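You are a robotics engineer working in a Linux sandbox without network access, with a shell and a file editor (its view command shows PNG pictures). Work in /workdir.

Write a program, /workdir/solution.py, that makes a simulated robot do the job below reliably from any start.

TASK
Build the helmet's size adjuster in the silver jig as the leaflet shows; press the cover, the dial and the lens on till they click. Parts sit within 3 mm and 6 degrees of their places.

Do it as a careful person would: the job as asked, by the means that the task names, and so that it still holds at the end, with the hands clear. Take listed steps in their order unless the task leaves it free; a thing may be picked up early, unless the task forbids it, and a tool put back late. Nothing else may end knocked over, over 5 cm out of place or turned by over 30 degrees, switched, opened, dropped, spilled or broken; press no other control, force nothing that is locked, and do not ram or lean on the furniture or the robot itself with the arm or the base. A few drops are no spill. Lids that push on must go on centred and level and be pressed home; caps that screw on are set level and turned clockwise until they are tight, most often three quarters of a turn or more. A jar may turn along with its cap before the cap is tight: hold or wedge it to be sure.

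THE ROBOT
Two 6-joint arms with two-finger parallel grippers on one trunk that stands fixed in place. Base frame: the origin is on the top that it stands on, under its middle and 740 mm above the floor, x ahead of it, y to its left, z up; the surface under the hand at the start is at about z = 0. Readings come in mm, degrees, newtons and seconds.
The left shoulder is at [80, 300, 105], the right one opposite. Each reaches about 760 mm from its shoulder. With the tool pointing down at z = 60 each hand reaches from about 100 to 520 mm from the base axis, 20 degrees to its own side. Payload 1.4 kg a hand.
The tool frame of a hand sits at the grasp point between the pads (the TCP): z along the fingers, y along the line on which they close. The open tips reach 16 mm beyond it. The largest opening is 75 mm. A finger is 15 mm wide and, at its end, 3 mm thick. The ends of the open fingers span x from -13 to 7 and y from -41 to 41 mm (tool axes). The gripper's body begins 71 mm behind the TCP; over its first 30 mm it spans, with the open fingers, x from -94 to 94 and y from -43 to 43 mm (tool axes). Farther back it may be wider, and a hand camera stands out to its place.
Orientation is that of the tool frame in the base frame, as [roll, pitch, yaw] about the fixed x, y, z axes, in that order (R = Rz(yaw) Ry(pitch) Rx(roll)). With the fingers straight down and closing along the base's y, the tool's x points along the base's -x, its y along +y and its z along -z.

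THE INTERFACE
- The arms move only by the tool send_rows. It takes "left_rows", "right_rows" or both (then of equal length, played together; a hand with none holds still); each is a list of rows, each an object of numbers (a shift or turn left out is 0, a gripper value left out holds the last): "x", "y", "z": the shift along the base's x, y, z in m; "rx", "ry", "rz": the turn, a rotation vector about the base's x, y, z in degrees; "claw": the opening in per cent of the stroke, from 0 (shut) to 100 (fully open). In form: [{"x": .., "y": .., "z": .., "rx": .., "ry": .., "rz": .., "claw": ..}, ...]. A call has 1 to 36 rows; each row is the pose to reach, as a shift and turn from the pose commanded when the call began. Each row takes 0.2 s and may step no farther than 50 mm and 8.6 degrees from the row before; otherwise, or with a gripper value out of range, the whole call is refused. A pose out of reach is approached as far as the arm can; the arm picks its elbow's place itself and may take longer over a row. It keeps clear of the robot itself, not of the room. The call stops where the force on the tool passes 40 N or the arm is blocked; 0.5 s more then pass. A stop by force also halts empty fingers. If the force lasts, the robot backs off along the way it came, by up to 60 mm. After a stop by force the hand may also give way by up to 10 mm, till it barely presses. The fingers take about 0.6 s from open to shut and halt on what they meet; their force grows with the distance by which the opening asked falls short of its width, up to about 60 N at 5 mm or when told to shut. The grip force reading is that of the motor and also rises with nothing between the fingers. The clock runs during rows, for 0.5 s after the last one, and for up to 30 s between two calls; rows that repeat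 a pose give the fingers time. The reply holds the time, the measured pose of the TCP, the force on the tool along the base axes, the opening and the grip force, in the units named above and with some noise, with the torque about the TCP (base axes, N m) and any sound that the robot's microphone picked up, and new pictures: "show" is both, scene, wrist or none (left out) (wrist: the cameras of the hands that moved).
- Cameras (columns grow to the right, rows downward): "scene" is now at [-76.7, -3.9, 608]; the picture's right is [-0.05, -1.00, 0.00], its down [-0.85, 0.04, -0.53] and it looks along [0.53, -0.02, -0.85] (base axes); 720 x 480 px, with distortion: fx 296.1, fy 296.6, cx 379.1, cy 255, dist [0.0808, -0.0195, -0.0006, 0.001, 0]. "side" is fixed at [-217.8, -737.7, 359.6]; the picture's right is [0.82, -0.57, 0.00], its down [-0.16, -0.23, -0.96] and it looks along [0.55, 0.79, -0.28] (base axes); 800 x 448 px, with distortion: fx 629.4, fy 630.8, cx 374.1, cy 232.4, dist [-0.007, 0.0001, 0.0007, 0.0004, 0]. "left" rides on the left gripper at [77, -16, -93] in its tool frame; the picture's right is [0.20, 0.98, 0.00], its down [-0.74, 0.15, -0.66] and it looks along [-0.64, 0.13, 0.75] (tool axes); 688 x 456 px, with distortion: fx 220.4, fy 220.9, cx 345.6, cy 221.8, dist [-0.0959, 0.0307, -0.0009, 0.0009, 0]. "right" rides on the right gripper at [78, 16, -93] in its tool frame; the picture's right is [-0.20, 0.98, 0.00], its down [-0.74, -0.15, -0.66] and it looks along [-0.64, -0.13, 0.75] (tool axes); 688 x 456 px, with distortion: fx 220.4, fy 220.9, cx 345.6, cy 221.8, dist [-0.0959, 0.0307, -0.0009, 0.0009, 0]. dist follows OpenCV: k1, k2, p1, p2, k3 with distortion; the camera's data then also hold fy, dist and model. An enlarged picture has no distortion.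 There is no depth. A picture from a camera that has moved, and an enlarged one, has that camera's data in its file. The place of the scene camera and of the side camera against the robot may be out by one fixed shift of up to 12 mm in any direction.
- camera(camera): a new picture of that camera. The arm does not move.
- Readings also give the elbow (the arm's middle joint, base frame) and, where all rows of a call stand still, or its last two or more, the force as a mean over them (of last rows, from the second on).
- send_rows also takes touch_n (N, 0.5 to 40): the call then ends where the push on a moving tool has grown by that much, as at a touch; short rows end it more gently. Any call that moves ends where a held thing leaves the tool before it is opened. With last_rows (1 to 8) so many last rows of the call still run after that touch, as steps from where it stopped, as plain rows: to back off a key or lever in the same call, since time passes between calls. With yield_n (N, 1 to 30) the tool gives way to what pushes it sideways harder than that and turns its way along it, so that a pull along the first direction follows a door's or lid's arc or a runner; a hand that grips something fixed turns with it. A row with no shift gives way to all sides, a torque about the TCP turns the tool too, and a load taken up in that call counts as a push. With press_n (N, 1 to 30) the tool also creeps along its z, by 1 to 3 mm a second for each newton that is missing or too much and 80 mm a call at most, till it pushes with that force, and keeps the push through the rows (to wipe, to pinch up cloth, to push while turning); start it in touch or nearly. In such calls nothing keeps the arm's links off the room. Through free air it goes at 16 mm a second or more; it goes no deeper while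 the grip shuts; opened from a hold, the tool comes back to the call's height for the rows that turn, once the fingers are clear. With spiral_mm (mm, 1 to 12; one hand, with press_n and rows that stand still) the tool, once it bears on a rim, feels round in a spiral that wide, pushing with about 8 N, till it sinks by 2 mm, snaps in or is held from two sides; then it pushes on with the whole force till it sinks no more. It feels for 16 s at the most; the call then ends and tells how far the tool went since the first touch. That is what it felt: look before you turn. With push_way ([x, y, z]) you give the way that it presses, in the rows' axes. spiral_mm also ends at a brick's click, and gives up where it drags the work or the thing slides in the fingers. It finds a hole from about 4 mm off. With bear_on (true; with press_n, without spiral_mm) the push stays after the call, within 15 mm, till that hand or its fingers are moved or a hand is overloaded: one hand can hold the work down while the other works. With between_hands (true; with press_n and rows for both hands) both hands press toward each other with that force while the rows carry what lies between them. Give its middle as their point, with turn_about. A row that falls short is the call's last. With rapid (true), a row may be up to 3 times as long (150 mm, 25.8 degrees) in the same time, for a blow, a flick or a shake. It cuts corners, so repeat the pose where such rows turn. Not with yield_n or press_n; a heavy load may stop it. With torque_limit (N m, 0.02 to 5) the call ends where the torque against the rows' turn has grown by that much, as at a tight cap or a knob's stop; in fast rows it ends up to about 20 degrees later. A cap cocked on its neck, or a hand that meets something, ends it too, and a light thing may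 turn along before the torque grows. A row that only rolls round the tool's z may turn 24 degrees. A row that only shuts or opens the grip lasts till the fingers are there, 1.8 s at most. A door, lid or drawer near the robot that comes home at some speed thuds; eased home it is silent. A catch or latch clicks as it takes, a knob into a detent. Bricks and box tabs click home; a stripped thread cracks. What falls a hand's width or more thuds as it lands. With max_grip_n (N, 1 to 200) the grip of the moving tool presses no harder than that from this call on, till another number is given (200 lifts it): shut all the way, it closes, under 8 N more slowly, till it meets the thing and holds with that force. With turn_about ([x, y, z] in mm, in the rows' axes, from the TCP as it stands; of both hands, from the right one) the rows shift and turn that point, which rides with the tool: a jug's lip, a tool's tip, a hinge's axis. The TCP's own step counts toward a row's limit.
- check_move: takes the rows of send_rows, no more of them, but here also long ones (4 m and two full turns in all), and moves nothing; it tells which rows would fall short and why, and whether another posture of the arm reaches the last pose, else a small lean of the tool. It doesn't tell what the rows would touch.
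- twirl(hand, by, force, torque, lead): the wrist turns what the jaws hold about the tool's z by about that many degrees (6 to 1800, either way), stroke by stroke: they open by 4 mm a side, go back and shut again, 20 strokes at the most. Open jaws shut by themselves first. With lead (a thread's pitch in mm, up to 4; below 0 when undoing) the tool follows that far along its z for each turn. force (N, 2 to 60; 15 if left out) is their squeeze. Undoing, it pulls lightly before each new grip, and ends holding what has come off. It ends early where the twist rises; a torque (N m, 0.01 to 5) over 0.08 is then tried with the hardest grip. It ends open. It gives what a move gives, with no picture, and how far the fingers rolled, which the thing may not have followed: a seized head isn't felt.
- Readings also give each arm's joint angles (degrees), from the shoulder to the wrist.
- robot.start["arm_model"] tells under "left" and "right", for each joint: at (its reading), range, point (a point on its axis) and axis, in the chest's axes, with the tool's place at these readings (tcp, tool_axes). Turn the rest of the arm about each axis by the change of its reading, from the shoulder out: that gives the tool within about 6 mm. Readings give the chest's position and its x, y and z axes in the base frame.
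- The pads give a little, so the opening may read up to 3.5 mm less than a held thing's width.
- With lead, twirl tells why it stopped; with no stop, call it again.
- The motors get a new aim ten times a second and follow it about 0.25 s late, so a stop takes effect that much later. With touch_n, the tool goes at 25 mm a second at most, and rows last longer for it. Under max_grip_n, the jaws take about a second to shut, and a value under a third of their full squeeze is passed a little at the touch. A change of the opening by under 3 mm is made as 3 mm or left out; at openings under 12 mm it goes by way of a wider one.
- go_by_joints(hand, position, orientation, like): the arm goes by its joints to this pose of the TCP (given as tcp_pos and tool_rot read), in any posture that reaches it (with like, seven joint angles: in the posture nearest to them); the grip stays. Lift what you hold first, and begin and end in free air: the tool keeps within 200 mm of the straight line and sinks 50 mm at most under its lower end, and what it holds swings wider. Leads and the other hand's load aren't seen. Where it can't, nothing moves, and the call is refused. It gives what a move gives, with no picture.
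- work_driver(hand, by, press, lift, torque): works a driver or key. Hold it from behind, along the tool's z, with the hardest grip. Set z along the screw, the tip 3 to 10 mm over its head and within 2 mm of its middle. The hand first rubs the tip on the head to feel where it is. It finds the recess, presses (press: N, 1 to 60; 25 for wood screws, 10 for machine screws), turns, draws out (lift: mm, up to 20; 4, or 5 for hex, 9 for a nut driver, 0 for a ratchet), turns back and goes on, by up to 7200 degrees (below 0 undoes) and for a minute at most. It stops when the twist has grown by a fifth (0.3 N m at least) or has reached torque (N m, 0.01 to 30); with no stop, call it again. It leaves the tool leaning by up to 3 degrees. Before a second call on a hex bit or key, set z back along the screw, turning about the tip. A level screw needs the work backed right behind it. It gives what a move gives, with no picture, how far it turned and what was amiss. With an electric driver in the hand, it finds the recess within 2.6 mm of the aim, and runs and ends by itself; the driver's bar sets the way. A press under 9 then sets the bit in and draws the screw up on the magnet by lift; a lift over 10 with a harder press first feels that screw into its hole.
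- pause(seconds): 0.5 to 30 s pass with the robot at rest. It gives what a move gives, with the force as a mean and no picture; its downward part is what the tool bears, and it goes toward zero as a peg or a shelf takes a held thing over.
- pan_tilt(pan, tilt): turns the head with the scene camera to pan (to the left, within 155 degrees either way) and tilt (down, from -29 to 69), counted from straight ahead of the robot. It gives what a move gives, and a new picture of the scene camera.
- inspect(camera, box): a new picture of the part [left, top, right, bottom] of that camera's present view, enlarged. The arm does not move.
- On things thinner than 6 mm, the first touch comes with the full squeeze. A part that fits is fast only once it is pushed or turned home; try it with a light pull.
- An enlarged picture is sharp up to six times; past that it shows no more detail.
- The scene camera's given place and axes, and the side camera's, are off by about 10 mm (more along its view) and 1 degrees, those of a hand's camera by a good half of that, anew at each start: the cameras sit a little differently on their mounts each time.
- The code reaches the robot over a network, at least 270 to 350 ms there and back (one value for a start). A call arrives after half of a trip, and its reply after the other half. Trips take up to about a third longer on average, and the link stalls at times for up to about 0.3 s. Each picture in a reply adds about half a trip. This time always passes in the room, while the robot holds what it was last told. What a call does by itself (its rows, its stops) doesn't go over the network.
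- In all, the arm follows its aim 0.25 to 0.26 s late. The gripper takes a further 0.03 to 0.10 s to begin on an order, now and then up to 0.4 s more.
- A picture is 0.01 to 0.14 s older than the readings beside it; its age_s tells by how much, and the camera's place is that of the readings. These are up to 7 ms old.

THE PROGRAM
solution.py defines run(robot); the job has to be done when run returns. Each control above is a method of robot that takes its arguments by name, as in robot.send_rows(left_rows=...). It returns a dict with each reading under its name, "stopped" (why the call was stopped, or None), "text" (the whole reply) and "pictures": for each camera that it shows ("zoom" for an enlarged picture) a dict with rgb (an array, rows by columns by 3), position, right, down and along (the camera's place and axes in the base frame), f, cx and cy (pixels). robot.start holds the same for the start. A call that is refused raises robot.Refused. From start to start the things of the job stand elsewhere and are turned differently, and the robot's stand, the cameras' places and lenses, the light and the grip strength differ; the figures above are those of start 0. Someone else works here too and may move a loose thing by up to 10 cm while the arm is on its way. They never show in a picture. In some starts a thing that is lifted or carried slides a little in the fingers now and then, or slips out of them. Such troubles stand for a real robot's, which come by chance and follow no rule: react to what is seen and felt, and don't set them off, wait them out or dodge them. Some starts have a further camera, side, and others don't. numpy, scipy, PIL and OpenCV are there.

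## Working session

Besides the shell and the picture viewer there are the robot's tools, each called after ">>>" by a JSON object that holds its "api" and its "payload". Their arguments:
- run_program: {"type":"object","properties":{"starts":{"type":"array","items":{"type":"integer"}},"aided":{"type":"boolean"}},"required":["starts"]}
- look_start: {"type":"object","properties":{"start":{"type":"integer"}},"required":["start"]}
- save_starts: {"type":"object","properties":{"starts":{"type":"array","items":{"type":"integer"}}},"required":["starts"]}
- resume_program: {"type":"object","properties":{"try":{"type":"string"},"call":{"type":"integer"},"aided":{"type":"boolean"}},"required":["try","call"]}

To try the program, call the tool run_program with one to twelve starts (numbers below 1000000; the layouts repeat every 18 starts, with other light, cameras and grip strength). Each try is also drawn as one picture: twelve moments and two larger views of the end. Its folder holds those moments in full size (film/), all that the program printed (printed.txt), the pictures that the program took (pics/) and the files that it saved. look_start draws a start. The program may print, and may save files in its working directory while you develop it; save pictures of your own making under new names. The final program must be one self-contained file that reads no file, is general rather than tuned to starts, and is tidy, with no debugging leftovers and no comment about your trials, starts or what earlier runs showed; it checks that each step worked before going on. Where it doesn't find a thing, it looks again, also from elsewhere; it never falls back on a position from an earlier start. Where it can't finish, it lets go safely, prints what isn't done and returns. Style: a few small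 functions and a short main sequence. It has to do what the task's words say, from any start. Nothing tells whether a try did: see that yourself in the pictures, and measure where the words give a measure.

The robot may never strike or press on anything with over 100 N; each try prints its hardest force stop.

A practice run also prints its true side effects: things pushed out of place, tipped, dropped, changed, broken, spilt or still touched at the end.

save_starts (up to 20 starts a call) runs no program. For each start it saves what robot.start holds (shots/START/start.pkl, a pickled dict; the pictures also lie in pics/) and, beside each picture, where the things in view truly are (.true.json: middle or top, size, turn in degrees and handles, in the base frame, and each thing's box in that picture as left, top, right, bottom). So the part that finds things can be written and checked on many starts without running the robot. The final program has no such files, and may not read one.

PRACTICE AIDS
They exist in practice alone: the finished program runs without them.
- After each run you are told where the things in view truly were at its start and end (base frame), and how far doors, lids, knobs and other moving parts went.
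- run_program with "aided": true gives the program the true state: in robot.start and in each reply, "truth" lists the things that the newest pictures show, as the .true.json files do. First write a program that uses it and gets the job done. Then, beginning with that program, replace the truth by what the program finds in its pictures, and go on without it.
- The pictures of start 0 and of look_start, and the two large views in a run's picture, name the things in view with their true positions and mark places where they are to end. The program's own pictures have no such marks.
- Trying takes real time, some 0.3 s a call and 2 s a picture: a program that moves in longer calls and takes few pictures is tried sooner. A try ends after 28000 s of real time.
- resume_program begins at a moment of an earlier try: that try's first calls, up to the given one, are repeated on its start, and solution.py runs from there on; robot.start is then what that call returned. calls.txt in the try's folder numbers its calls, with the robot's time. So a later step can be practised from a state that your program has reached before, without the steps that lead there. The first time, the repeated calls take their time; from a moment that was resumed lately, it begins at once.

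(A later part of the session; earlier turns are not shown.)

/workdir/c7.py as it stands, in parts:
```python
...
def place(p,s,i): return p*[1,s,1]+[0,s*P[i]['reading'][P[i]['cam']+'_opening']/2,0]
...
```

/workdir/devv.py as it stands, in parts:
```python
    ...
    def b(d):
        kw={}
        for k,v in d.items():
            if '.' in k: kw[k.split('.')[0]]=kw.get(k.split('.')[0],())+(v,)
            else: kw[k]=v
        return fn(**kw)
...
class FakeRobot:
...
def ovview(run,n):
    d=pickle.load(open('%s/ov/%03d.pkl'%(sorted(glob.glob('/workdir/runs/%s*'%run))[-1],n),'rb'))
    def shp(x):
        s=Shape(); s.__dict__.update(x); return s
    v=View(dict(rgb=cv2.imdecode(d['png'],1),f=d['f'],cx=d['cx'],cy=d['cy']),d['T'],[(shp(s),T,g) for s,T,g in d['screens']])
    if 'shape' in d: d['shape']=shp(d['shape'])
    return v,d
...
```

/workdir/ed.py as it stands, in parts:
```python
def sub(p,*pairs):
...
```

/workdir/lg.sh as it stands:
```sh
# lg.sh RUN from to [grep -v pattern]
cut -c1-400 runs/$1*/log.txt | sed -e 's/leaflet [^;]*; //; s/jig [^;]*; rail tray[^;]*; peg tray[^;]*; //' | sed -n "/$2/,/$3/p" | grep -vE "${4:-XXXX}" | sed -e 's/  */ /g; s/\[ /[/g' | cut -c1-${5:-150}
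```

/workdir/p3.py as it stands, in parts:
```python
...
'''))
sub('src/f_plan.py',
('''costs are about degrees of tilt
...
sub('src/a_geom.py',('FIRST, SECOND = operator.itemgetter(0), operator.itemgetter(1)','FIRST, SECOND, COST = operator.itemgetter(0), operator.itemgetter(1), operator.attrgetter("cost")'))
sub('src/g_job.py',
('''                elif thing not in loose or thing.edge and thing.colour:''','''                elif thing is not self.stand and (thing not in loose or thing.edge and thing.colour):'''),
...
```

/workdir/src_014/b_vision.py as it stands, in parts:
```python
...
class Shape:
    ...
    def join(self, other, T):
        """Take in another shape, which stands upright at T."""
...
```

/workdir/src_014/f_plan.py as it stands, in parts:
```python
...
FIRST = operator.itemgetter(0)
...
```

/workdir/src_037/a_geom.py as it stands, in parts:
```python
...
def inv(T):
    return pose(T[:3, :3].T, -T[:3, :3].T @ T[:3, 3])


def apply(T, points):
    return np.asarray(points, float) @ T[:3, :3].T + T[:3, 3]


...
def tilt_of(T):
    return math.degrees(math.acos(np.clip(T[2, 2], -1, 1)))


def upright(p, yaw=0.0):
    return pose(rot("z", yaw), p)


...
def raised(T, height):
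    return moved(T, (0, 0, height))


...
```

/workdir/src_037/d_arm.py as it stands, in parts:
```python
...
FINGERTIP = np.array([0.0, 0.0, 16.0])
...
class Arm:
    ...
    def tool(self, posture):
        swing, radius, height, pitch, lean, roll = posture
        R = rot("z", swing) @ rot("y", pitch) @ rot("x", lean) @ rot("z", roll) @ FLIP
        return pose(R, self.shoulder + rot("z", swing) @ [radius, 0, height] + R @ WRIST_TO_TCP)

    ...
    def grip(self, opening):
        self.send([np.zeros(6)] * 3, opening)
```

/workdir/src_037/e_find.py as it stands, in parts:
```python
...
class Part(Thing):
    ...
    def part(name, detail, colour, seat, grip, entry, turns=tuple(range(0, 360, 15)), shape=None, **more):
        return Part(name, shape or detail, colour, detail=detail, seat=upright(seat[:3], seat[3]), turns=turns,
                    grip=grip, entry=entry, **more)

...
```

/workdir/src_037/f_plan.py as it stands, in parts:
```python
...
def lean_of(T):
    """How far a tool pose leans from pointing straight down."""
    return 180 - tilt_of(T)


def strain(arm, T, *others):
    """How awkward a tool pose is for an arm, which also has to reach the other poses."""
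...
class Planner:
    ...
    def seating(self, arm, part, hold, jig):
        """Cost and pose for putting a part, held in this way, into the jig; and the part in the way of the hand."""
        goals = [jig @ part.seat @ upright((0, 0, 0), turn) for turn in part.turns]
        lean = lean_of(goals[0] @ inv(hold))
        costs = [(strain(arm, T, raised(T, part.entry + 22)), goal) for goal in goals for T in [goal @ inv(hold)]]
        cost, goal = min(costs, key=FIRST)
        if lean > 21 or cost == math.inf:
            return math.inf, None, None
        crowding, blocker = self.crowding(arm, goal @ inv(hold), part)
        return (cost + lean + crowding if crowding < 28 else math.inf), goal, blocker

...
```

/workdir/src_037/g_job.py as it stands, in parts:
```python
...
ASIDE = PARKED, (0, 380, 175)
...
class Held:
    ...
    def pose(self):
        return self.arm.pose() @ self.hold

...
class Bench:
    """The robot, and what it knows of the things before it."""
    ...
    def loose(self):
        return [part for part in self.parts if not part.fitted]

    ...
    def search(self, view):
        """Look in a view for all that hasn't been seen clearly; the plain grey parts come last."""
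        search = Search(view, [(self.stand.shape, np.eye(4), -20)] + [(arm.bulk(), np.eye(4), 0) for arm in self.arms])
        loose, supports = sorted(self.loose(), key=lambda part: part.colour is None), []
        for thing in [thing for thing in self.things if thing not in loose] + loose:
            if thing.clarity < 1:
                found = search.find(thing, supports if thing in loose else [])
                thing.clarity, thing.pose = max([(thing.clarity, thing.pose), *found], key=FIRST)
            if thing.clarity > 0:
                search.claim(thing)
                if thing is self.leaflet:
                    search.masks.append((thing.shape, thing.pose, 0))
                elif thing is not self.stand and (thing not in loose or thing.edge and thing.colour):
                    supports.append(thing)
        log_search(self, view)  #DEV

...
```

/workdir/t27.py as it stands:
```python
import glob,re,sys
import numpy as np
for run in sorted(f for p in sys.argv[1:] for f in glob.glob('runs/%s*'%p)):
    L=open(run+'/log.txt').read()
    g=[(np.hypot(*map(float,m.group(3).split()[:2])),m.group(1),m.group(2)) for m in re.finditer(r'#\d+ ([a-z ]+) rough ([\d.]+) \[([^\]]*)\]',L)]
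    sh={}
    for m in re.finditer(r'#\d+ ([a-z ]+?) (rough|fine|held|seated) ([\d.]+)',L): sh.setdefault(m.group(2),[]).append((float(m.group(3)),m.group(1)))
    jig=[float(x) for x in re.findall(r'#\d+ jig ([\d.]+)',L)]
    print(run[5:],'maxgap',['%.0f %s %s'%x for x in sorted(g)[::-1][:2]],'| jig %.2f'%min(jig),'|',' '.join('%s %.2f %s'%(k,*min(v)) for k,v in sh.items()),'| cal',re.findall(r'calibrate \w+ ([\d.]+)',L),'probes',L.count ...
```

```bash
cd /workdir; bash lg.sh 037_start263 "== housing" "TROUBLE" "go room|snapshot|down |stand|ready|jig" 150 | awk 'NR<22 || NR%8==0'; bash lg.sh 037_start263 "TROUBLE the housing" "== left" "go room|snapshot|down |stand|ready|jig" 150;  python t27.py 037 | cut -c1-250 | grep -E "150|263"; grep "==" runs/037_start150/log.txt | tr '\n' ' '
```

```text
== housing t=12
 plan housing left cost 93 tilt 16 lean 16 x -30 room 5.9 [-8.9 471.0 86.8 1.0 -15.9 -93.5]
 calibrate left 0.94 [-1.5 -5.1 0.7 0.4 -0.3 -0.0]
 error left [1.0 0.9 -1.5 1.7 -0.1 -1.5]
 #3 housing rough 0.61 [0.5 8.1 -2.0 1.0 -0.6 0.5] at [517.6 198.6 -2.1] tilt 1
 #4 housing fine 0.62 [0.3 0.7 0.9 -0.1 -0.1 -0.0] at [517.9 199.3 -1.2] tilt 1
 grasp [-0.4 -0.1 -0.8 0.1 -0.3 0.1] F [-1.1, 0.3, -0.3] open 43.0
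 shut F [-1.9, 1.5, 0.6] open 31.0
 #5 housing held 0.59 [-1.0 -2.5 -0.4 0.2 0.0 -0.5] at [517.7 196.8 26.3] tilt 1
 seating 47 None
 #7 housing held 0.58 [-0.0 -0.1 -0.1 0.1 0.0 0.0] at [288.2 -89.8 33.3] tilt 0
 #9 housing held 0.60 [0.0 -0.1 -0.1 -0.0 -0.0 0.0] at [290.0 -89.5 32.8] tilt 0
 probe [0.0 0.0 0.0]
 #11 housing held 0.57 [-0.0 0.0 0.0 -0.0 0.0 -0.0] at [291.7 -90.4 21.5] tilt 0
 press [0.0 -0.2 4.8 -0.2 -0.2 0.0] F [1.5, -1.9, 6.9] open 31.0
 probe [-0.3 0.3 0.0]
 #13 housing held 0.57 [0.1 0.1 0.1 -0.0 -0.0 0.1] at [291.1 -89.5 21.4] tilt 0
 press [0.4 -0.3 4.4 -0.1 -0.0 0.2] F [0.2, -0.3, 6.0] open 31.0
 probe [0.1 -0.6 0.0]
 #15 housing held 0.58 [-0.0 -0.1 -0.2 0.1 0.0 0.0] at [291.1 -90.2 20.6] tilt 0
 press [0.5 -0.4 5.1 -0.6 -0.3 0.1] F [-0.9, 0.6, 4.7] open 31.0
 press [-0.2 0.5 4.3 -0.1 0.0 -0.0] F [-0.3, 0.4, 7.0] open 31.0
 #23 housing held 0.57 [0.0 0.0 0.2 -0.3 -0.0 0.1] at [290.6 -89.8 21.3] tilt 0
 probe [-1.2 0.5 0.0]
 press [-0.5 -0.8 4.6 -0.5 -0.2 -0.3] F [0.3, -1.4, 6.0] open 31.0
 #39 housing held 0.58 [-0.0 -0.1 -0.1 0.0 0.0 -0.0] at [291.8 -88.9 21.9] tilt 0
 press [-0.8 -0.9 4.5 -0.5 -0.2 -0.1] F [0.5, -2.0, 6.4] open 31.0
 #51 housing held 0.58 [0.0 0.0 0.0 -0.0 -0.0 0.0] at [291.4 -89.1 23.7] tilt 0
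 probe [-1.7 1.2 0.0]
TROUBLE the housing won't go in
 spot [130.0 0.0 0.0] -120 0
 touch [0.1 0.4 0.1 -0.7 -0.4 0.4] F [0.0, -0.4, 4.3] open 31.0
 open F [0.6, 0.0, 0.0] open 43.0
 #60 search housing 3.1 (134,3,0 t0); left band 2.8 (189,158,2 t0); right band 2.1 (182,-151,5 t5); pinion 0.9 (297,-319,8 t98); cover 5.4 (196,257,-1
 plan housing right cost 3 tilt 0 lean 0 x 0 room 6.4 [74.4 354.7 80.7 -0.0 0.0 -13.8]
 calibrate right 0.97 [-1.7 0.3 2.1 -0.1 -0.2 0.5]
 error right [-1.4 5.0 -2.5 3.7 -0.8 -0.1]
 #62 housing rough 0.66 [-1.5 14.1 4.0 0.8 -0.5 -0.1] at [132.2 17.5 4.4] tilt 1
 plan housing right cost 4 tilt 0 lean 1 x 0 room 6.9 [75.3 365.1 85.4 -0.9 -0.2 -14.9]
 #63 housing rough 0.70 [-0.4 -0.3 -0.1 -0.1 -0.2 -0.1] at [131.8 17.1 4.3] tilt 1
 #64 housing fine 0.69 [-0.5 -0.0 0.3 0.1 0.2 0.0] at [131.4 17.1 4.6] tilt 1
 grasp [-0.3 0.3 -0.2 0.0 0.1 -0.2] F [0.4, -0.3, 0.6] open 43.0
 shut F [-1.0, -0.8, -0.4] open 31.0
 #65 housing held 0.67 [-0.6 -0.3 -0.1 -0.2 -0.1 -0.1] at [131.8 17.3 28.8] tilt 0
 seating 2 None
 #67 housing held 0.69 [-0.0 -0.0 0.1 -0.0 0.1 -0.0] at [289.8 -94.7 31.0] tilt 1
 #69 housing held 0.70 [0.0 -0.0 0.0 -0.0 -0.0 0.0] at [292.3 -90.9 32.9] tilt 1
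 probe [0.0 0.0 0.0]
 #71 housing held 0.71 [-0.0 0.0 0.0 0.0 0.0 -0.0] at [290.1 -89.6 22.3] tilt 1
 press [0.2 0.1 -0.5 0.0 -0.2 0.1] F [1.0, 1.4, 5.7] open 31.0
 open F [0.1, 0.0, 2.2] open 43.0
 #73 housing seated 0.64 [0.3 -0.1 0.0 -0.0 -0.0 0.1] at [291.0 -90.3 12.0] tilt 0
== left band t=602
037_start150 maxgap ['13 housing 0.26', '6 spacer 0.70'] | jig 0.68 | rough 0.26 housing fine 0.66 housing held 0.63 housing seated 0.00 pinion | cal ['0.97', '0.96'] probes 3 wring 0 DOUBT 0 scouts 23 -50: 0
037_start263 maxgap ['35 left band 0.21', '28 pinion 0.75'] | jig 0.66 | rough 0.21 left band fine 0.62 housing held 0.57 housing seated 0.00 pinion | cal ['0.94', '0.97'] probes 24 wring 2 DOUBT 0 scouts 1 -50: 0
== housing t=213 == left band t=351 == right band t=408 == pinion t=472 == cover t=530 == ratchet ring t=673 == spacer t=732 == dial t=786 == lamp board t=870 == lens t=912 
```

```bash
cd /workdir && bash lg.sh 037_start150 "stand" "== left" "go room|snapshot|down |ready|jig 0" 200 | head -70
```

```text
 stand 0.92 [-4.4 -14.4 2.0 0.4 0.1 -0.9]
 #1 search housing 1.1 (162,228,0 t0); left band 2.5 (163,165,6 t13); right band 1.3 (400,451,8 t11); pinion 2.2 (416,113,-1 t0); cover 0.0; ratchet ring 8.7 (355,-129,4 t0); spacer 2.7 (354,-229,14 t
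 stand 0.92 [-4.4 -14.5 2.1 0.4 0.2 -0.9]
 #2 search housing 1.1 (162,228,0 t0); left band 2.5 (163,165,6 t13); right band 1.3 (400,451,8 t11); pinion 2.2 (416,113,-1 t0); cover 0.0; ratchet ring 8.7 (355,-129,4 t0); spacer 2.7 (354,-229,14 t
 calibrate left 0.97 [-12.0 -0.4 6.2 -0.2 -0.7 -0.2]
 error left [-0.8 -7.7 1.7 -2.6 -0.1 2.5]
 #4 scout cover 0.0 None
 #5 scout cover 0.0 None
 #6 scout cover 0.0 None
 #7 scout cover 0.0 None
 #8 scout cover 0.0 None
 calibrate right 0.96 [-0.3 6.4 -4.6 0.1 -0.4 -0.4]
 error right [-0.5 0.0 -2.1 1.5 -1.0 -0.5]
 #10 scout cover 0.0 None
 #11 scout cover 0.0 None
 #12 scout cover 0.0 None
 #13 scout cover 0.0 None
 #14 scout cover 0.0 None
 #15 scout cover 0.0 None
 #16 scout cover 0.0 None
 #17 scout cover 0.0 None
 #18 scout cover 0.0 None
 #19 scout cover 0.0 None
 #20 scout cover 0.0 None
 #21 scout cover 0.0 None
== housing t=213
 stand 0.92 [-4.4 -14.4 2.0 0.4 0.1 -0.9]
 #22 search housing 1.0 (162,228,0 t0); left band 2.5 (163,165,6 t13); right band 1.3 (399,450,10 t11); pinion 2.3 (417,113,-1 t0); cover 0.0; ratchet ring 8.8 (355,-129,4 t0); spacer 2.7 (354,-229,14
 #23 scout housing 0.0 None
 #24 housing rough 0.26 [-8.7 -9.9 -22.5 0.1 1.8 0.1] at [153.2 218.1 -22.3] tilt 2
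 #25 scout housing 0.0 None
 #26 scout housing 0.0 None
 #27 scout housing 0.0 None
 #28 scout housing 0.0 None
 #29 scout housing 3.2 (array([88.8, 444.9, 2.3]), 1)
 #30 housing rough 0.73 [-0.2 0.3 -0.0 1.1 0.8 -0.1] at [88.7 445.1 2.3] tilt 2
 plan housing left cost 58 tilt 8 lean 9 x -30 room 6.0 [59.4 226.5 74.9 6.5 5.5 -25.3]
 #31 housing rough 0.68 [-0.2 0.1 0.4 -0.3 0.5 -0.1] at [88.5 445.2 2.7] tilt 2
 #32 housing fine 0.72 [-0.4 0.1 -0.0 0.2 0.1 0.0] at [88.0 445.3 2.7] tilt 3
 grasp [-0.1 1.0 0.2 -0.1 0.0 -0.1] F [0.5, -0.2, 0.8] open 42.9
 shut F [-0.3, 0.0, 1.0] open 31.1
 #33 housing held 0.66 [0.1 0.3 0.2 -0.1 -0.2 1.1] at [87.2 445.1 27.4] tilt 2
 seating inf None
 spot [220.0 420.0 0.0] -140 0
 touch [1.0 -1.0 -0.1 0.6 0.2 0.0] F [0.3, 0.2, 2.6] open 31.1
 touch [0.8 -1.4 -0.6 0.6 0.2 -0.1] F [1.1, 0.9, 4.6] open 31.1
 open F [-0.1, 0.1, 1.8] open 42.9
 plan housing left cost 3 tilt 0 lean 0 x 0 room 6.0 [37.0 243.8 80.3 0.0 -0.0 2.9]
 #34 housing rough 0.62 [-0.4 1.7 -0.4 1.0 1.0 0.3] at [220.4 420.2 -0.4] tilt 1
 #35 housing fine 0.66 [0.0 -0.3 0.2 0.2 0.1 -0.2] at [220.4 419.9 -0.1] tilt 2
 grasp [0.5 -0.4 0.3 0.1 -0.1 -0.2] F [0.2, 0.5, 1.0] open 42.9
 shut F [-0.3, -0.7, 1.4] open 31.1
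 #36 housing held 0.63 [0.5 -0.3 0.5 0.1 0.1 -0.1] at [220.8 419.7 24.1] tilt 2
 seating 2 None
 #38 housing held 0.66 [-0.0 -0.0 0.0 0.2 0.2 -0.0] at [291.5 111.9 32.2] tilt 1
 probe [0.0 0.0 0.0]
 #40 housing held 0.64 [-0.0 0.0 0.1 0.0 0.1 -0.0] at [290.7 108.8 22.1] tilt 1
 press [0.8 -0.3 -1.0 0.1 -0.3 -0.1] F [1.6, -1.8, 5.7] open 31.1
 open F [0.1, 0.6, 0.7] open 42.9
 #42 housing seated 0.59 [0.1 0.3 -0.0 0.0 -0.0 -0.3] at [290.3 110.5 12.0] tilt 0
== left band t=351
 stand 0.92 [-4.4 -14.4 2.0 0.4 0.1 -0.9]
 #81 search cover 4.8 (169,224,-1 t0); ratchet ring 8.7 (355,-129,4 t0); spacer 2.7 (354,-229,14 t2); dial 5.4 (167,-132,-0 t0); lamp board 5.3 (208,28,-1 t0); lens 4.1 (210,-54,-1 t0)
 plan cover left cost 20 tilt 8 lean 8 x 0 room 5.0 [-56.6 170.9 72.5 5.5 5.5 -46.0]
 #82 cover rough 0.86 [2.0 3.1 2.3 0.0 -0.4 -0.1] at [170.9 226.9 0.8] tilt 0
 #83 cover fine 0.83 [0.2 -0.1 -0.0 0.4 0.0 0.3] at [171.0 226.8 0.8] tilt 0
 grasp [0.1 -0.2 0.0 0.0 0.0 0.0] F [0.5, -0.7, -0.6] open 49.2
 shut F [-0.7, 0.4, 1.1] open 38.1
 #84 cover held 0.77 [-0.0 -1.0 0.6 -0.3 -0.1 -0.3] at [172.3 226.1 26.0] tilt 0
 seating 11 None
```

```bash
cd /workdir && python - <<'E'
from ed import sub
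sub('src/f_plan.py',
 ('''        goals = [jig @ part.seat @ upright((0, 0, 0), turn) for turn in part.turns]
        lean = lean_of(goals[0] @ inv(hold))
        costs = [(strain(arm, T, raised(T, part.entry + 22)), goal) for goal in goals for T in [goal @ inv(hold)]]
        cost, goal = min(costs, key=FIRST)
        if lean > 21 or cost == math.inf:
''','''        goals = [jig @ part.seat @ upright((0, 0, 0), turn) for turn in part.turns]
        lean, off_centre = lean_of(inv(hold)), abs(apply(inv(hold), FINGERTIP)[0] - part.grip[0])
        costs = [(strain(arm, T, raised(T, part.entry + 22)), goal) for goal in goals for T in [goal @ inv(hold)]]
        cost, goal = min(costs, key=FIRST)
        if lean > 21 or off_centre > 15 or cost == math.inf:
'''))
sub('src/g_job.py',
 ('''the plain grey parts come last."""''','''the black and grey parts come last."""'''),
 ('''        loose, supports = sorted(self.loose(), key=lambda part: part.colour is None), []
''','''        loose, supports = sorted(self.loose(), key=lambda part: not part.colour or not part.colour[2]), []
'''))
E
python build.py; cat > t55.py <<'E'
from devv import *
def parked(b,place):
    for a in b.arms:
        T=a.tool([place[0]*a.sign,*place[1:],0,0,0]); a.error=np.zeros(6); a.reply=dict(a.reply)
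        a.reply[a.side+'_tcp_pos']=T[:3,3]; a.reply[a.side+'_tool_rot']=Rotation.from_matrix(T[:3,:3]).as_euler('xyz',degrees=True)
r=FakeRobot(0); r.pan_tilt=lambda **k:None; b=Bench(r)
for n,pl in zip((1,2),ASIDE):
    parked(b,pl); b.search(ovview('037_start150',n)[0])
    print('; '.join('%s %.1f'%(t.name,t.clarity)+(' (%.0f,%.0f,%.0f t%.0f)'%(*t.pose[:3,3],tilt_of(t.pose)) if t.clarity else '') for t in b.parts))
E
python t55.py; bash par.sh t4.py
```

```text
1834 lines dev
housing 0.0; left band 2.2 (163,165,6 t14); right band 1.3 (399,450,10 t11); pinion 2.2 (416,113,-1 t0); cover 4.0 (168,224,-1 t0); ratchet ring 8.6 (355,-129,5 t0); spacer 2.7 (354,-229,14 t2); dial 5.4 (167,-132,-0 t0); lamp board 5.3 (208,28,-1 t0); lens 4.3 (210,-54,-1 t0)
housing 3.5 (86,453,0 t0); left band 2.2 (163,165,6 t14); right band 1.3 (399,450,10 t11); pinion 2.2 (416,113,-1 t0); cover 4.0 (168,224,-1 t0); ratchet ring 8.6 (355,-129,5 t0); spacer 2.7 (354,-229,14 t2); dial 5.4 (167,-132,-0 t0); lamp board 5.3 (208,28,-1 t0); lens 4.3 (210,-54,-1 t0)
0 lea 4.9 jig 5.4 tra 5.5 tra 5.1 hou 1.9 ban 2.7 ban 2.0 pin 2.8 cov 4.1 rin 7.1 spa 2.1 dia 6.2 boa 7.3 len 5.2 v1 16s
1 lea 5.1 jig 5.7 tra 6.0 tra 5.4 hou 4.0 ban 3.0 ban 2.9 pin 3.1 cov 4.9 rin 8.3 spa 1.5 dia 6.8 boa 5.6 len 5.2 v1 15s
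2 lea 5.2 jig 5.8 tra 2.7 tra 6.0 hou 3.5 ban 2.5 ban 0.6 [e7 z22 t16/0] pin 2.3 cov 1.4 rin 8.1 spa 2.0 dia 5.9 boa 5.0 len 5.0 v2 21s
3 lea 5.6 jig 5.7 tra 4.9 tra 5.4 hou 3.4 ban 2.7 ban 2.7 pin 2.3 cov 4.7 rin 6.3 spa 2.0 dia 6.1 boa 4.7 len 5.7 v1 17s
4 lea 5.6 jig 5.1 tra 3.8 tra 4.0 hou 2.8 ban 2.2 [e7 z3 t6/2] ban 2.0 pin 1.3 cov 5.1 rin 3.3 spa 2.2 dia 5.9 boa 6.8 len 5.4 v1 16s
5 lea 4.7 jig 5.6 tra 4.8 tra 5.9 hou 3.5 ban 2.7 [e2 z4 t1/0] ban 1.1 pin 2.0 cov 4.2 rin 4.0 spa 1.1 dia 5.1 boa 6.6 len 5.2 v1 15s
6 lea 5.5 jig 5.8 tra 4.9 tra 6.2 hou 3.1 ban 2.2 ban 1.3 pin 2.4 cov 3.8 rin 8.1 spa 2.7 dia 5.1 boa 5.8 len 4.7 v2 21s
7 lea 5.3 jig 5.5 tra 4.3 tra 5.6 hou 3.4 ban 2.2 ban 1.8 pin 1.5 cov 4.8 rin 8.6 spa 1.5 dia 5.4 boa 8.2 len 5.8 v1 18s
8 lea 4.8 jig 5.5 tra 4.1 tra 5.6 hou 3.6 ban 2.1 ban 1.7 pin 1.9 cov 5.2 rin 8.9 spa 1.4 dia 5.1 boa 8.0 len 5.0 v1 16s
9 lea 5.4 jig 5.5 tra 5.3 tra 5.2 hou 3.3 ban 1.9 ban 1.7 pin 1.9 cov 4.9 rin 3.1 spa 1.9 dia 5.4 boa 5.6 len 5.2 v1 14s
10 lea 5.6 jig 5.1 tra 4.1 tra 4.1 hou 3.9 ban 2.9 ban 1.3 pin 2.3 cov 6.1 rin 3.5 spa 2.4 dia 6.1 boa 8.0 len 4.8 v1 16s
11 lea 5.4 jig 5.3 tra 5.8 tra 4.9 hou 3.7 ban 2.7 ban 2.3 pin 0.9 [e4 z5 t97/95] cov 5.6 rin 5.5 spa 2.2 dia 5.6 boa 7.4 len 5.6 v2 20s
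12 lea 4.9 jig 5.8 tra 6.0 tra 5.3 hou 3.7 ban 2.4 [e3 z6 t2/0] ban 2.4 pin 1.7 cov 4.8 rin 2.4 spa 1.7 dia 5.8 boa 6.8 len 6.4 v1 16s
13 lea 5.5 jig 5.2 tra 5.2 tra 4.2 hou 2.8 ban 2.2 ban 2.1 pin 3.1 cov 5.2 rin 3.4 spa 2.0 dia 1.3 boa 7.1 len 4.9 v1 15s
14 lea 4.5 jig 5.4 tra 5.4 tra 5.9 hou 2.8 ban 2.4 ban 2.2 pin 2.2 cov 4.6 rin 3.4 spa 1.3 dia 5.2 boa 6.7 len 6.2 v1 20s
15 lea 2.7 jig 5.2 tra 5.8 tra 5.2 hou 3.4 ban 1.8 ban 1.4 pin 2.7 cov 5.2 rin 2.6 spa 1.7 dia 5.3 boa 8.0 len 5.6 v1 16s
16 lea 5.7 jig 5.3 tra 5.5 tra 5.3 hou 3.5 ban 3.4 ban 2.1 pin 1.9 cov 4.8 rin 7.2 spa 2.5 dia 6.0 boa 4.4 len 5.5 v1 18s
17 lea 5.4 jig 5.6 tra 6.0 tra 5.9 hou 3.2 ban 2.2 ban 1.6 pin 2.1 cov 2.1 rin 5.3 spa 1.8 dia 6.4 boa 6.5 len 4.7 v1 18s
```

```bash
cd /workdir && cp -r src src_038
```

```text
(no output)
```

>>> {"api": "run_program", "payload": {"starts": [209,153,154,156,158,159,160,161,163,165,168,281]}}

```text
start 209: the program ran to its end; ended at 867 s after 558 calls; force stops 0; side effects: none; picture: runs/038_start209/film.png
truly, at the start (base frame, mm): adjuster housing middle [519.0, 191.0, 13.0], turned -102.0 degrees; toothed band middle [181.0, -150.0, 14.0], turned 19.0 degrees; toothed band middle [189.0, 159.0, 7.0], turned 101.0 degrees; pinion middle [313.0, -322.0, 7.0], turned -85.0 degrees; ratchet ring middle [352.0, -388.0, 14.0], turned -86.0 degrees; brass spacer middle [355.0, -430.0, 17.0], turned -90.0 degrees; lamp board middle [255.0, -429.0, 5.0], turned 113.0 degrees; adjuster cover middle [195.0, 256.0, 5.0], turned 160.0 degrees; ribbed dial middle [183.0, -43.0, 10.0], turned -114.0 degrees; lamp lens middle [431.0, -391.0, 6.0], turned 166.0 degrees; leaflet middle [559.0, -90.0, 133.0], turned -90.0 degrees
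truly, at the end (base frame, mm): adjuster housing middle [290.0, -90.0, 25.0], turned -90.0 degrees; toothed band middle [290.0, -39.0, 22.0], turned -91.0 degrees; toothed band middle [290.0, -140.0, 25.0], turned 90.0 degrees; pinion middle [290.0, -90.0, 27.0], turned -127.0 degrees; ratchet ring middle [290.0, -90.0, 30.0], turned 11.0 degrees; brass spacer middle [290.0, -90.0, 36.0], turned -84.0 degrees; lamp board middle [290.0, -90.0, 47.0], turned -170.0 degrees; adjuster cover middle [290.0, -90.0, 21.0], turned 90.0 degrees; ribbed dial middle [290.0, -90.0, 36.0], turned -133.0 degrees; lamp lens middle [290.0, -90.0, 52.0], turned -74.0 degrees
The size adjuster is built.

start 153: the program ran to its end; ended at 1021 s after 631 calls; force stops 0; side effects: none; picture: runs/038_start153/film.png
truly, at the start (base frame, mm): adjuster housing middle [140.0, 180.0, 13.0], turned 61.0 degrees; toothed band middle [372.0, 40.0, 21.0], turned -173.0 degrees; toothed band middle [517.0, 247.0, 14.0], turned -30.0 degrees; pinion middle [240.0, -73.0, 12.0], turned -52.0 degrees; ratchet ring middle [405.0, -320.0, 18.0], turned -90.0 degrees; brass spacer middle [405.0, -380.0, 17.0], turned -90.0 degrees; lamp board middle [265.0, -26.0, 5.0], turned 92.0 degrees; adjuster cover middle [170.0, -32.0, 5.0], turned -62.0 degrees; ribbed dial middle [163.0, -125.0, 10.0], turned 76.0 degrees; lamp lens middle [335.0, -213.0, 6.0], turned -35.0 degrees; leaflet middle [600.0, -77.0, 133.0], turned -98.0 degrees
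truly, at the end (base frame, mm): adjuster housing middle [340.0, -40.0, 25.0], turned 90.0 degrees; toothed band middle [340.0, 10.0, 22.0], turned -90.0 degrees; toothed band middle [340.0, -91.0, 25.0], turned 90.0 degrees; ratchet ring middle [341.0, -40.0, 30.0], turned -25.0 degrees; brass spacer middle [340.0, -40.0, 36.0], turned -150.0 degrees; lamp board middle [341.0, -40.0, 47.0], turned -8.0 degrees; adjuster cover middle [340.0, -40.0, 21.0], turned -90.0 degrees; ribbed dial middle [340.0, -40.0, 36.0], turned 127.0 degrees; lamp lens middle [340.0, -40.0, 52.0], turned 95.0 degrees
Trying again, as the housing isn't where it seemed to be.
Trying again, as the spacer doesn't sit right.
The size adjuster is built.

start 154: the program ran to its end; ended at 800 s after 535 calls; force stops 0; side effects: none; picture: runs/038_start154/film.png
truly, at the start (base frame, mm): adjuster housing middle [347.0, 62.0, 13.0], turned 116.0 degrees; toothed band middle [182.0, 35.0, 16.0], turned 67.0 degrees; toothed band middle [366.0, 266.0, 19.0], turned -79.0 degrees; pinion middle [375.0, -398.0, 12.0], turned 6.0 degrees; ratchet ring middle [305.0, -270.0, 18.0], turned -90.0 degrees; brass spacer middle [305.0, -330.0, 17.0], turned -90.0 degrees; lamp board middle [426.0, -401.0, 5.0], turned 167.0 degrees; adjuster cover middle [123.0, 53.0, 5.0], turned -6.0 degrees; ribbed dial middle [60.0, -111.0, 10.0], turned 57.0 degrees; lamp lens middle [209.0, -205.0, 6.0], turned -13.0 degrees; leaflet middle [494.0, -124.0, 133.0], turned -91.0 degrees
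truly, at the end (base frame, mm): adjuster housing middle [240.0, 10.0, 25.0], turned 90.0 degrees; toothed band middle [241.0, 61.0, 22.0], turned -90.0 degrees; toothed band middle [240.0, -40.0, 25.0], turned 90.0 degrees; pinion middle [241.0, 10.0, 27.0], turned 90.0 degrees; ratchet ring middle [241.0, 10.0, 30.0], turned -46.0 degrees; brass spacer middle [241.0, 10.0, 36.0], turned -3.0 degrees; lamp board middle [240.0, 11.0, 47.0], turned -118.0 degrees; adjuster cover middle [240.0, 10.0, 21.0], turned -90.0 degrees; ribbed dial middle [240.0, 10.0, 36.0], turned 53.0 degrees; lamp lens middle [240.0, 10.0, 52.0], turned -32.0 degrees
Trying again, as the housing isn't where it seemed to be.
The size adjuster is built.

start 156: the program ran to its end; ended at 758 s after 497 calls; force stops 0; side effects: none; picture: runs/038_start156/film.png
truly, at the start (base frame, mm): adjuster housing middle [450.0, 62.0, 13.0], turned -133.0 degrees; toothed band middle [286.0, 303.0, 7.0], turned -147.0 degrees; toothed band middle [233.0, -34.0, 7.0], turned 124.0 degrees; pinion middle [231.0, -240.0, 12.0], turned -160.0 degrees; ratchet ring middle [405.0, -270.0, 18.0], turned -94.0 degrees; brass spacer middle [405.0, -330.0, 17.0], turned -90.0 degrees; lamp board middle [356.0, -365.0, 5.0], turned 52.0 degrees; adjuster cover middle [590.0, 258.0, 5.0], turned 55.0 degrees; ribbed dial middle [302.0, -328.0, 10.0], turned 69.0 degrees; lamp lens middle [478.0, -321.0, 6.0], turned -25.0 degrees; leaflet middle [631.0, -107.0, 133.0], turned -85.0 degrees
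truly, at the end (base frame, mm): adjuster housing middle [340.0, 10.0, 25.0], turned -90.0 degrees; toothed band middle [340.0, -41.0, 25.0], turned 90.0 degrees; toothed band middle [340.0, 60.0, 22.0], turned -90.0 degrees; pinion middle [341.0, 11.0, 27.0], turned -51.0 degrees; ratchet ring middle [341.0, 11.0, 30.0], turned 55.0 degrees; brass spacer middle [340.0, 10.0, 36.0], turned 47.0 degrees; lamp board middle [341.0, 11.0, 47.0], turned -151.0 degrees; adjuster cover middle [340.0, 10.0, 21.0], turned 90.0 degrees; ribbed dial middle [340.0, 10.0, 36.0], turned 36.0 degrees; lamp lens middle [340.0, 10.0, 52.0], turned 116.0 degrees
The size adjuster is built.

start 158: the program ran to its end; ended at 725 s after 468 calls; force stops 0; side effects: none; picture: runs/038_start158/film.png
truly, at the start (base frame, mm): adjuster housing middle [156.0, 72.0, 13.0], turned -168.0 degrees; toothed band middle [433.0, -182.0, 14.0], turned 136.0 degrees; toothed band middle [383.0, 224.0, 14.0], turned -21.0 degrees; pinion middle [429.0, -87.0, 12.0], turned -123.0 degrees; ratchet ring middle [405.0, -420.0, 18.0], turned -90.0 degrees; brass spacer middle [405.0, -480.0, 17.0], turned -90.0 degrees; lamp board middle [192.0, -423.0, 5.0], turned -18.0 degrees; adjuster cover middle [484.0, -10.0, 5.0], turned -138.0 degrees; ribbed dial middle [235.0, -128.0, 10.0], turned 51.0 degrees; lamp lens middle [467.0, -425.0, 6.0], turned -164.0 degrees; leaflet middle [647.0, -102.0, 133.0], turned -90.0 degrees
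truly, at the end (base frame, mm): adjuster housing middle [340.0, -140.0, 25.0], turned 90.0 degrees; toothed band middle [340.0, -90.0, 22.0], turned -90.0 degrees; toothed band middle [341.0, -191.0, 25.0], turned 90.0 degrees; pinion middle [340.0, -140.0, 27.0], turned 163.0 degrees; ratchet ring middle [340.0, -140.0, 30.0], turned -49.0 degrees; brass spacer middle [340.0, -140.0, 36.0], turned -19.0 degrees; lamp board middle [340.0, -140.0, 47.0], turned 68.0 degrees; adjuster cover middle [340.0, -140.0, 21.0], turned -90.0 degrees; ribbed dial middle [340.0, -140.0, 36.0], turned 42.0 degrees; lamp lens middle [340.0, -140.0, 52.0], turned -94.0 degrees
Trying again, as the housing isn't where it seemed to be.
The size adjuster is built.

start 159: the program ran to its end; ended at 758 s after 506 calls; force stops 0; side effects: none; picture: runs/038_start159/film.png
truly, at the start (base frame, mm): adjuster housing middle [246.0, 216.0, 13.0], turned 62.0 degrees; toothed band middle [250.0, -25.0, 14.0], turned 127.0 degrees; toothed band middle [396.0, 18.0, 15.0], turned 79.0 degrees; pinion middle [452.0, -237.0, 12.0], turned -100.0 degrees; ratchet ring middle [405.0, -270.0, 18.0], turned -90.0 degrees; brass spacer middle [405.0, -330.0, 17.0], turned -90.0 degrees; lamp board middle [459.0, -165.0, 5.0], turned -154.0 degrees; adjuster cover middle [217.0, 123.0, 5.0], turned 16.0 degrees; ribbed dial middle [277.0, -332.0, 10.0], turned 62.0 degrees; lamp lens middle [440.0, 1.0, 6.0], turned 161.0 degrees; leaflet middle [641.0, 103.0, 133.0], turned -98.0 degrees
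truly, at the end (base frame, mm): adjuster housing middle [340.0, 10.0, 25.0], turned -90.0 degrees; toothed band middle [340.0, -40.0, 25.0], turned 90.0 degrees; toothed band middle [340.0, 61.0, 22.0], turned -90.0 degrees; pinion middle [340.0, 11.0, 27.0], turned 17.0 degrees; ratchet ring middle [341.0, 11.0, 30.0], turned -92.0 degrees; brass spacer middle [340.0, 11.0, 36.0], turned -79.0 degrees; lamp board middle [341.0, 11.0, 47.0], turned 127.0 degrees; adjuster cover middle [340.0, 10.0, 21.0], turned -90.0 degrees; ribbed dial middle [340.0, 10.0, 36.0], turned -159.0 degrees; lamp lens middle [340.0, 10.0, 52.0], turned 20.0 degrees
The size adjuster is built.

start 160: the program ran to its end; ended at 926 s after 588 calls; force stops 0; side effects: none; picture: runs/038_start160/film.png
truly, at the start (base frame, mm): adjuster housing middle [162.0, 229.0, 13.0], turned 102.0 degrees; toothed band middle [226.0, 380.0, 7.0], turned -177.0 degrees; toothed band middle [372.0, 120.0, 14.0], turned 52.0 degrees; pinion middle [178.0, -355.0, 12.0], turned 70.0 degrees; ratchet ring middle [362.0, -230.0, 10.0], turned -104.0 degrees; brass spacer middle [355.0, -330.0, 17.0], turned -90.0 degrees; lamp board middle [152.0, -137.0, 5.0], turned -27.0 degrees; adjuster cover middle [239.0, 452.0, 5.0], turned 82.0 degrees; ribbed dial middle [420.0, -351.0, 10.0], turned -113.0 degrees; lamp lens middle [430.0, -207.0, 6.0], turned 64.0 degrees; leaflet middle [573.0, 69.0, 133.0], turned -82.0 degrees
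truly, at the end (base frame, mm): adjuster housing middle [290.0, 10.0, 25.0], turned 90.0 degrees; toothed band middle [290.0, -40.0, 25.0], turned 90.0 degrees; toothed band middle [290.0, 61.0, 22.0], turned -90.0 degrees; pinion middle [290.0, 10.0, 27.0], turned -171.0 degrees; ratchet ring middle [290.0, 9.0, 30.0], turned -17.0 degrees; brass spacer middle [290.0, 9.0, 36.0], turned -35.0 degrees; lamp board middle [290.0, 9.0, 47.0], turned -71.0 degrees; adjuster cover middle [290.0, 10.0, 21.0], turned -90.0 degrees; ribbed dial middle [290.0, 10.0, 36.0], turned -42.0 degrees; lamp lens middle [290.0, 10.0, 52.0], turned 142.0 degrees
The size adjuster is built.

start 161: the program ran to its end; ended at 1177 s after 674 calls; force stops 0; side effects: none; picture: runs/038_start161/film.png
truly, at the start (base frame, mm): adjuster housing middle [166.0, 64.0, 13.0], turned -175.0 degrees; toothed band middle [226.0, -47.0, 7.0], turned -144.0 degrees; toothed band middle [201.0, 325.0, 15.0], turned -64.0 degrees; pinion middle [351.0, 21.0, 24.0], turned -30.0 degrees; ratchet ring middle [408.0, -275.0, 14.0], turned -83.0 degrees; brass spacer middle [405.0, -380.0, 17.0], turned -90.0 degrees; lamp board middle [330.0, -276.0, 5.0], turned 148.0 degrees; adjuster cover middle [219.0, 352.0, 5.0], turned -39.0 degrees; ribbed dial middle [419.0, 92.0, 10.0], turned -37.0 degrees; lamp lens middle [152.0, -153.0, 6.0], turned -154.0 degrees; leaflet middle [590.0, -61.0, 133.0], turned -84.0 degrees
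truly, at the end (base frame, mm): adjuster housing middle [340.0, -40.0, 25.0], turned -90.0 degrees; toothed band middle [340.0, 10.0, 22.0], turned -90.0 degrees; toothed band middle [341.0, -90.0, 25.0], turned 90.0 degrees; pinion middle [340.0, -41.0, 27.0], turned 134.0 degrees; ratchet ring middle [340.0, -41.0, 30.0], turned 108.0 degrees; brass spacer middle [341.0, -41.0, 36.0], turned 36.0 degrees; lamp board middle [340.0, -40.0, 47.0], turned 121.0 degrees; adjuster cover middle [340.0, -40.0, 21.0], turned -90.0 degrees; ribbed dial middle [340.0, -40.0, 36.0], turned 93.0 degrees; lamp lens middle [340.0, -41.0, 52.0], turned -51.0 degrees
Trying again, as the right band is out of reach.
Trying again, as the right band is out of reach.
Trying again, as the right band is out of reach.
Trying again, as the right band is out of reach.
Trying again, as the right arm doesn't reach far enough.
Trying again, as the right arm doesn't reach far enough.
Trying again, as the right band is out of reach.
Trying again, as the right band is out of reach.
The size adjuster is built.

start 163: the program ran to its end; ended at 819 s after 518 calls; force stops 0; side effects: none; picture: runs/038_start163/film.png
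truly, at the start (base frame, mm): adjuster housing middle [462.0, 68.0, 13.0], turned -89.0 degrees; toothed band middle [268.0, 406.0, 7.0], turned 136.0 degrees; toothed band middle [215.0, 250.0, 7.0], turned 146.0 degrees; pinion middle [276.0, -56.0, 12.0], turned 160.0 degrees; ratchet ring middle [402.0, -233.0, 10.0], turned -91.0 degrees; brass spacer middle [405.0, -330.0, 17.0], turned -90.0 degrees; lamp board middle [142.0, -152.0, 5.0], turned -148.0 degrees; adjuster cover middle [585.0, 257.0, 5.0], turned 144.0 degrees; ribbed dial middle [460.0, -166.0, 10.0], turned -58.0 degrees; lamp lens middle [475.0, -234.0, 6.0], turned -58.0 degrees; leaflet middle [625.0, -61.0, 133.0], turned -86.0 degrees
truly, at the end (base frame, mm): adjuster housing middle [340.0, 10.0, 25.0], turned -90.0 degrees; toothed band middle [340.0, -40.0, 25.0], turned 90.0 degrees; toothed band middle [340.0, 60.0, 22.0], turned -90.0 degrees; pinion middle [340.0, 10.0, 27.0], turned -125.0 degrees; ratchet ring middle [340.0, 10.0, 30.0], turned -105.0 degrees; brass spacer middle [340.0, 10.0, 36.0], turned -87.0 degrees; lamp board middle [340.0, 10.0, 47.0], turned 87.0 degrees; adjuster cover middle [340.0, 10.0, 21.0], turned 90.0 degrees; ribbed dial middle [340.0, 10.0, 36.0], turned -88.0 degrees; lamp lens middle [340.0, 10.0, 52.0], turned 42.0 degrees
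Trying again, as the left arm was stopped (stopped in row 21 (left hand): the held thing left the tool; the commanded pose is now the measured one).
The size adjuster is built.

start 165: the program ran to its end; ended at 788 s after 512 calls; force stops 0; side effects: none; picture: runs/038_start165/film.png
truly, at the start (base frame, mm): adjuster housing middle [446.0, 44.0, 13.0], turned 96.0 degrees; toothed band middle [213.0, 195.0, 7.0], turned -128.0 degrees; toothed band middle [328.0, 425.0, 10.0], turned 179.0 degrees; pinion middle [323.0, 54.0, 24.0], turned 148.0 degrees; ratchet ring middle [415.0, -180.0, 10.0], turned -87.0 degrees; brass spacer middle [405.0, -280.0, 17.0], turned -90.0 degrees; lamp board middle [159.0, -110.0, 5.0], turned 172.0 degrees; adjuster cover middle [430.0, 221.0, 5.0], turned 26.0 degrees; ribbed dial middle [307.0, -128.0, 10.0], turned 119.0 degrees; lamp lens middle [454.0, -64.0, 6.0], turned 17.0 degrees; leaflet middle [616.0, 42.0, 133.0], turned -86.0 degrees
truly, at the end (base frame, mm): adjuster housing middle [340.0, 60.0, 25.0], turned 90.0 degrees; toothed band middle [340.0, 111.0, 22.0], turned -90.0 degrees; toothed band middle [340.0, 9.0, 25.0], turned 90.0 degrees; pinion middle [340.0, 61.0, 27.0], turned 80.0 degrees; ratchet ring middle [341.0, 61.0, 30.0], turned 88.0 degrees; brass spacer middle [340.0, 60.0, 36.0], turned 114.0 degrees; lamp board middle [341.0, 61.0, 47.0], turned 48.0 degrees; adjuster cover middle [340.0, 60.0, 21.0], turned -90.0 degrees; ribbed dial middle [340.0, 60.0, 36.0], turned 32.0 degrees; lamp lens middle [340.0, 60.0, 52.0], turned 47.0 degrees
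The size adjuster is built.

start 168: the program ran to its end; ended at 699 s after 487 calls; force stops 0; side effects: none; picture: runs/038_start168/film.png
truly, at the start (base frame, mm): adjuster housing middle [86.0, 452.0, 13.0], turned 34.0 degrees; toothed band middle [163.0, 163.0, 14.0], turned 69.0 degrees; toothed band middle [400.0, 453.0, 17.0], turned -34.0 degrees; pinion middle [417.0, 113.0, 12.0], turned -112.0 degrees; ratchet ring middle [354.0, -129.0, 10.0], turned -88.0 degrees; brass spacer middle [355.0, -230.0, 17.0], turned -90.0 degrees; lamp board middle [207.0, 28.0, 5.0], turned -59.0 degrees; adjuster cover middle [167.0, 223.0, 5.0], turned 77.0 degrees; ribbed dial middle [166.0, -132.0, 10.0], turned -66.0 degrees; lamp lens middle [209.0, -54.0, 6.0], turned 141.0 degrees; leaflet middle [602.0, 160.0, 133.0], turned -90.0 degrees
truly, at the end (base frame, mm): adjuster housing middle [290.0, 110.0, 25.0], turned -90.0 degrees; toothed band middle [290.0, 160.0, 22.0], turned -89.0 degrees; toothed band middle [290.0, 61.0, 25.0], turned 90.0 degrees; pinion middle [290.0, 111.0, 27.0], turned -31.0 degrees; ratchet ring middle [290.0, 111.0, 30.0], turned -79.0 degrees; brass spacer middle [290.0, 111.0, 36.0], turned -111.0 degrees; lamp board middle [291.0, 110.0, 47.0], turned -40.0 degrees; adjuster cover middle [290.0, 110.0, 21.0], turned 90.0 degrees; ribbed dial middle [290.0, 110.0, 36.0], turned -141.0 degrees; lamp lens middle [290.0, 110.0, 52.0], turned -180.0 degrees
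The size adjuster is built.

start 281: the program ran to its end; ended at 903 s after 576 calls; force stops 0; side effects: none; picture: runs/038_start281/film.png
truly, at the start (base frame, mm): adjuster housing middle [519.0, 191.0, 13.0], turned -102.0 degrees; toothed band middle [181.0, -150.0, 14.0], turned 19.0 degrees; toothed band middle [189.0, 159.0, 7.0], turned 101.0 degrees; pinion middle [313.0, -322.0, 7.0], turned -85.0 degrees; ratchet ring middle [352.0, -388.0, 14.0], turned -86.0 degrees; brass spacer middle [355.0, -430.0, 17.0], turned -90.0 degrees; lamp board middle [255.0, -429.0, 5.0], turned 113.0 degrees; adjuster cover middle [195.0, 256.0, 5.0], turned 160.0 degrees; ribbed dial middle [183.0, -43.0, 10.0], turned -114.0 degrees; lamp lens middle [431.0, -391.0, 6.0], turned 166.0 degrees; leaflet middle [559.0, -90.0, 133.0], turned -90.0 degrees
truly, at the end (base frame, mm): adjuster housing middle [290.0, -90.0, 25.0], turned -90.0 degrees; toothed band middle [291.0, -40.0, 22.0], turned -90.0 degrees; toothed band middle [291.0, -140.0, 25.0], turned 90.0 degrees; pinion middle [290.0, -91.0, 27.0], turned -157.0 degrees; ratchet ring middle [291.0, -91.0, 30.0], turned 6.0 degrees; brass spacer middle [290.0, -91.0, 36.0], turned -103.0 degrees; lamp board middle [291.0, -90.0, 47.0], turned -175.0 degrees; adjuster cover middle [290.0, -90.0, 21.0], turned 90.0 degrees; ribbed dial middle [290.0, -90.0, 36.0], turned -129.0 degrees; lamp lens middle [290.0, -90.0, 52.0], turned -69.0 degrees
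The size adjuster is built.
```

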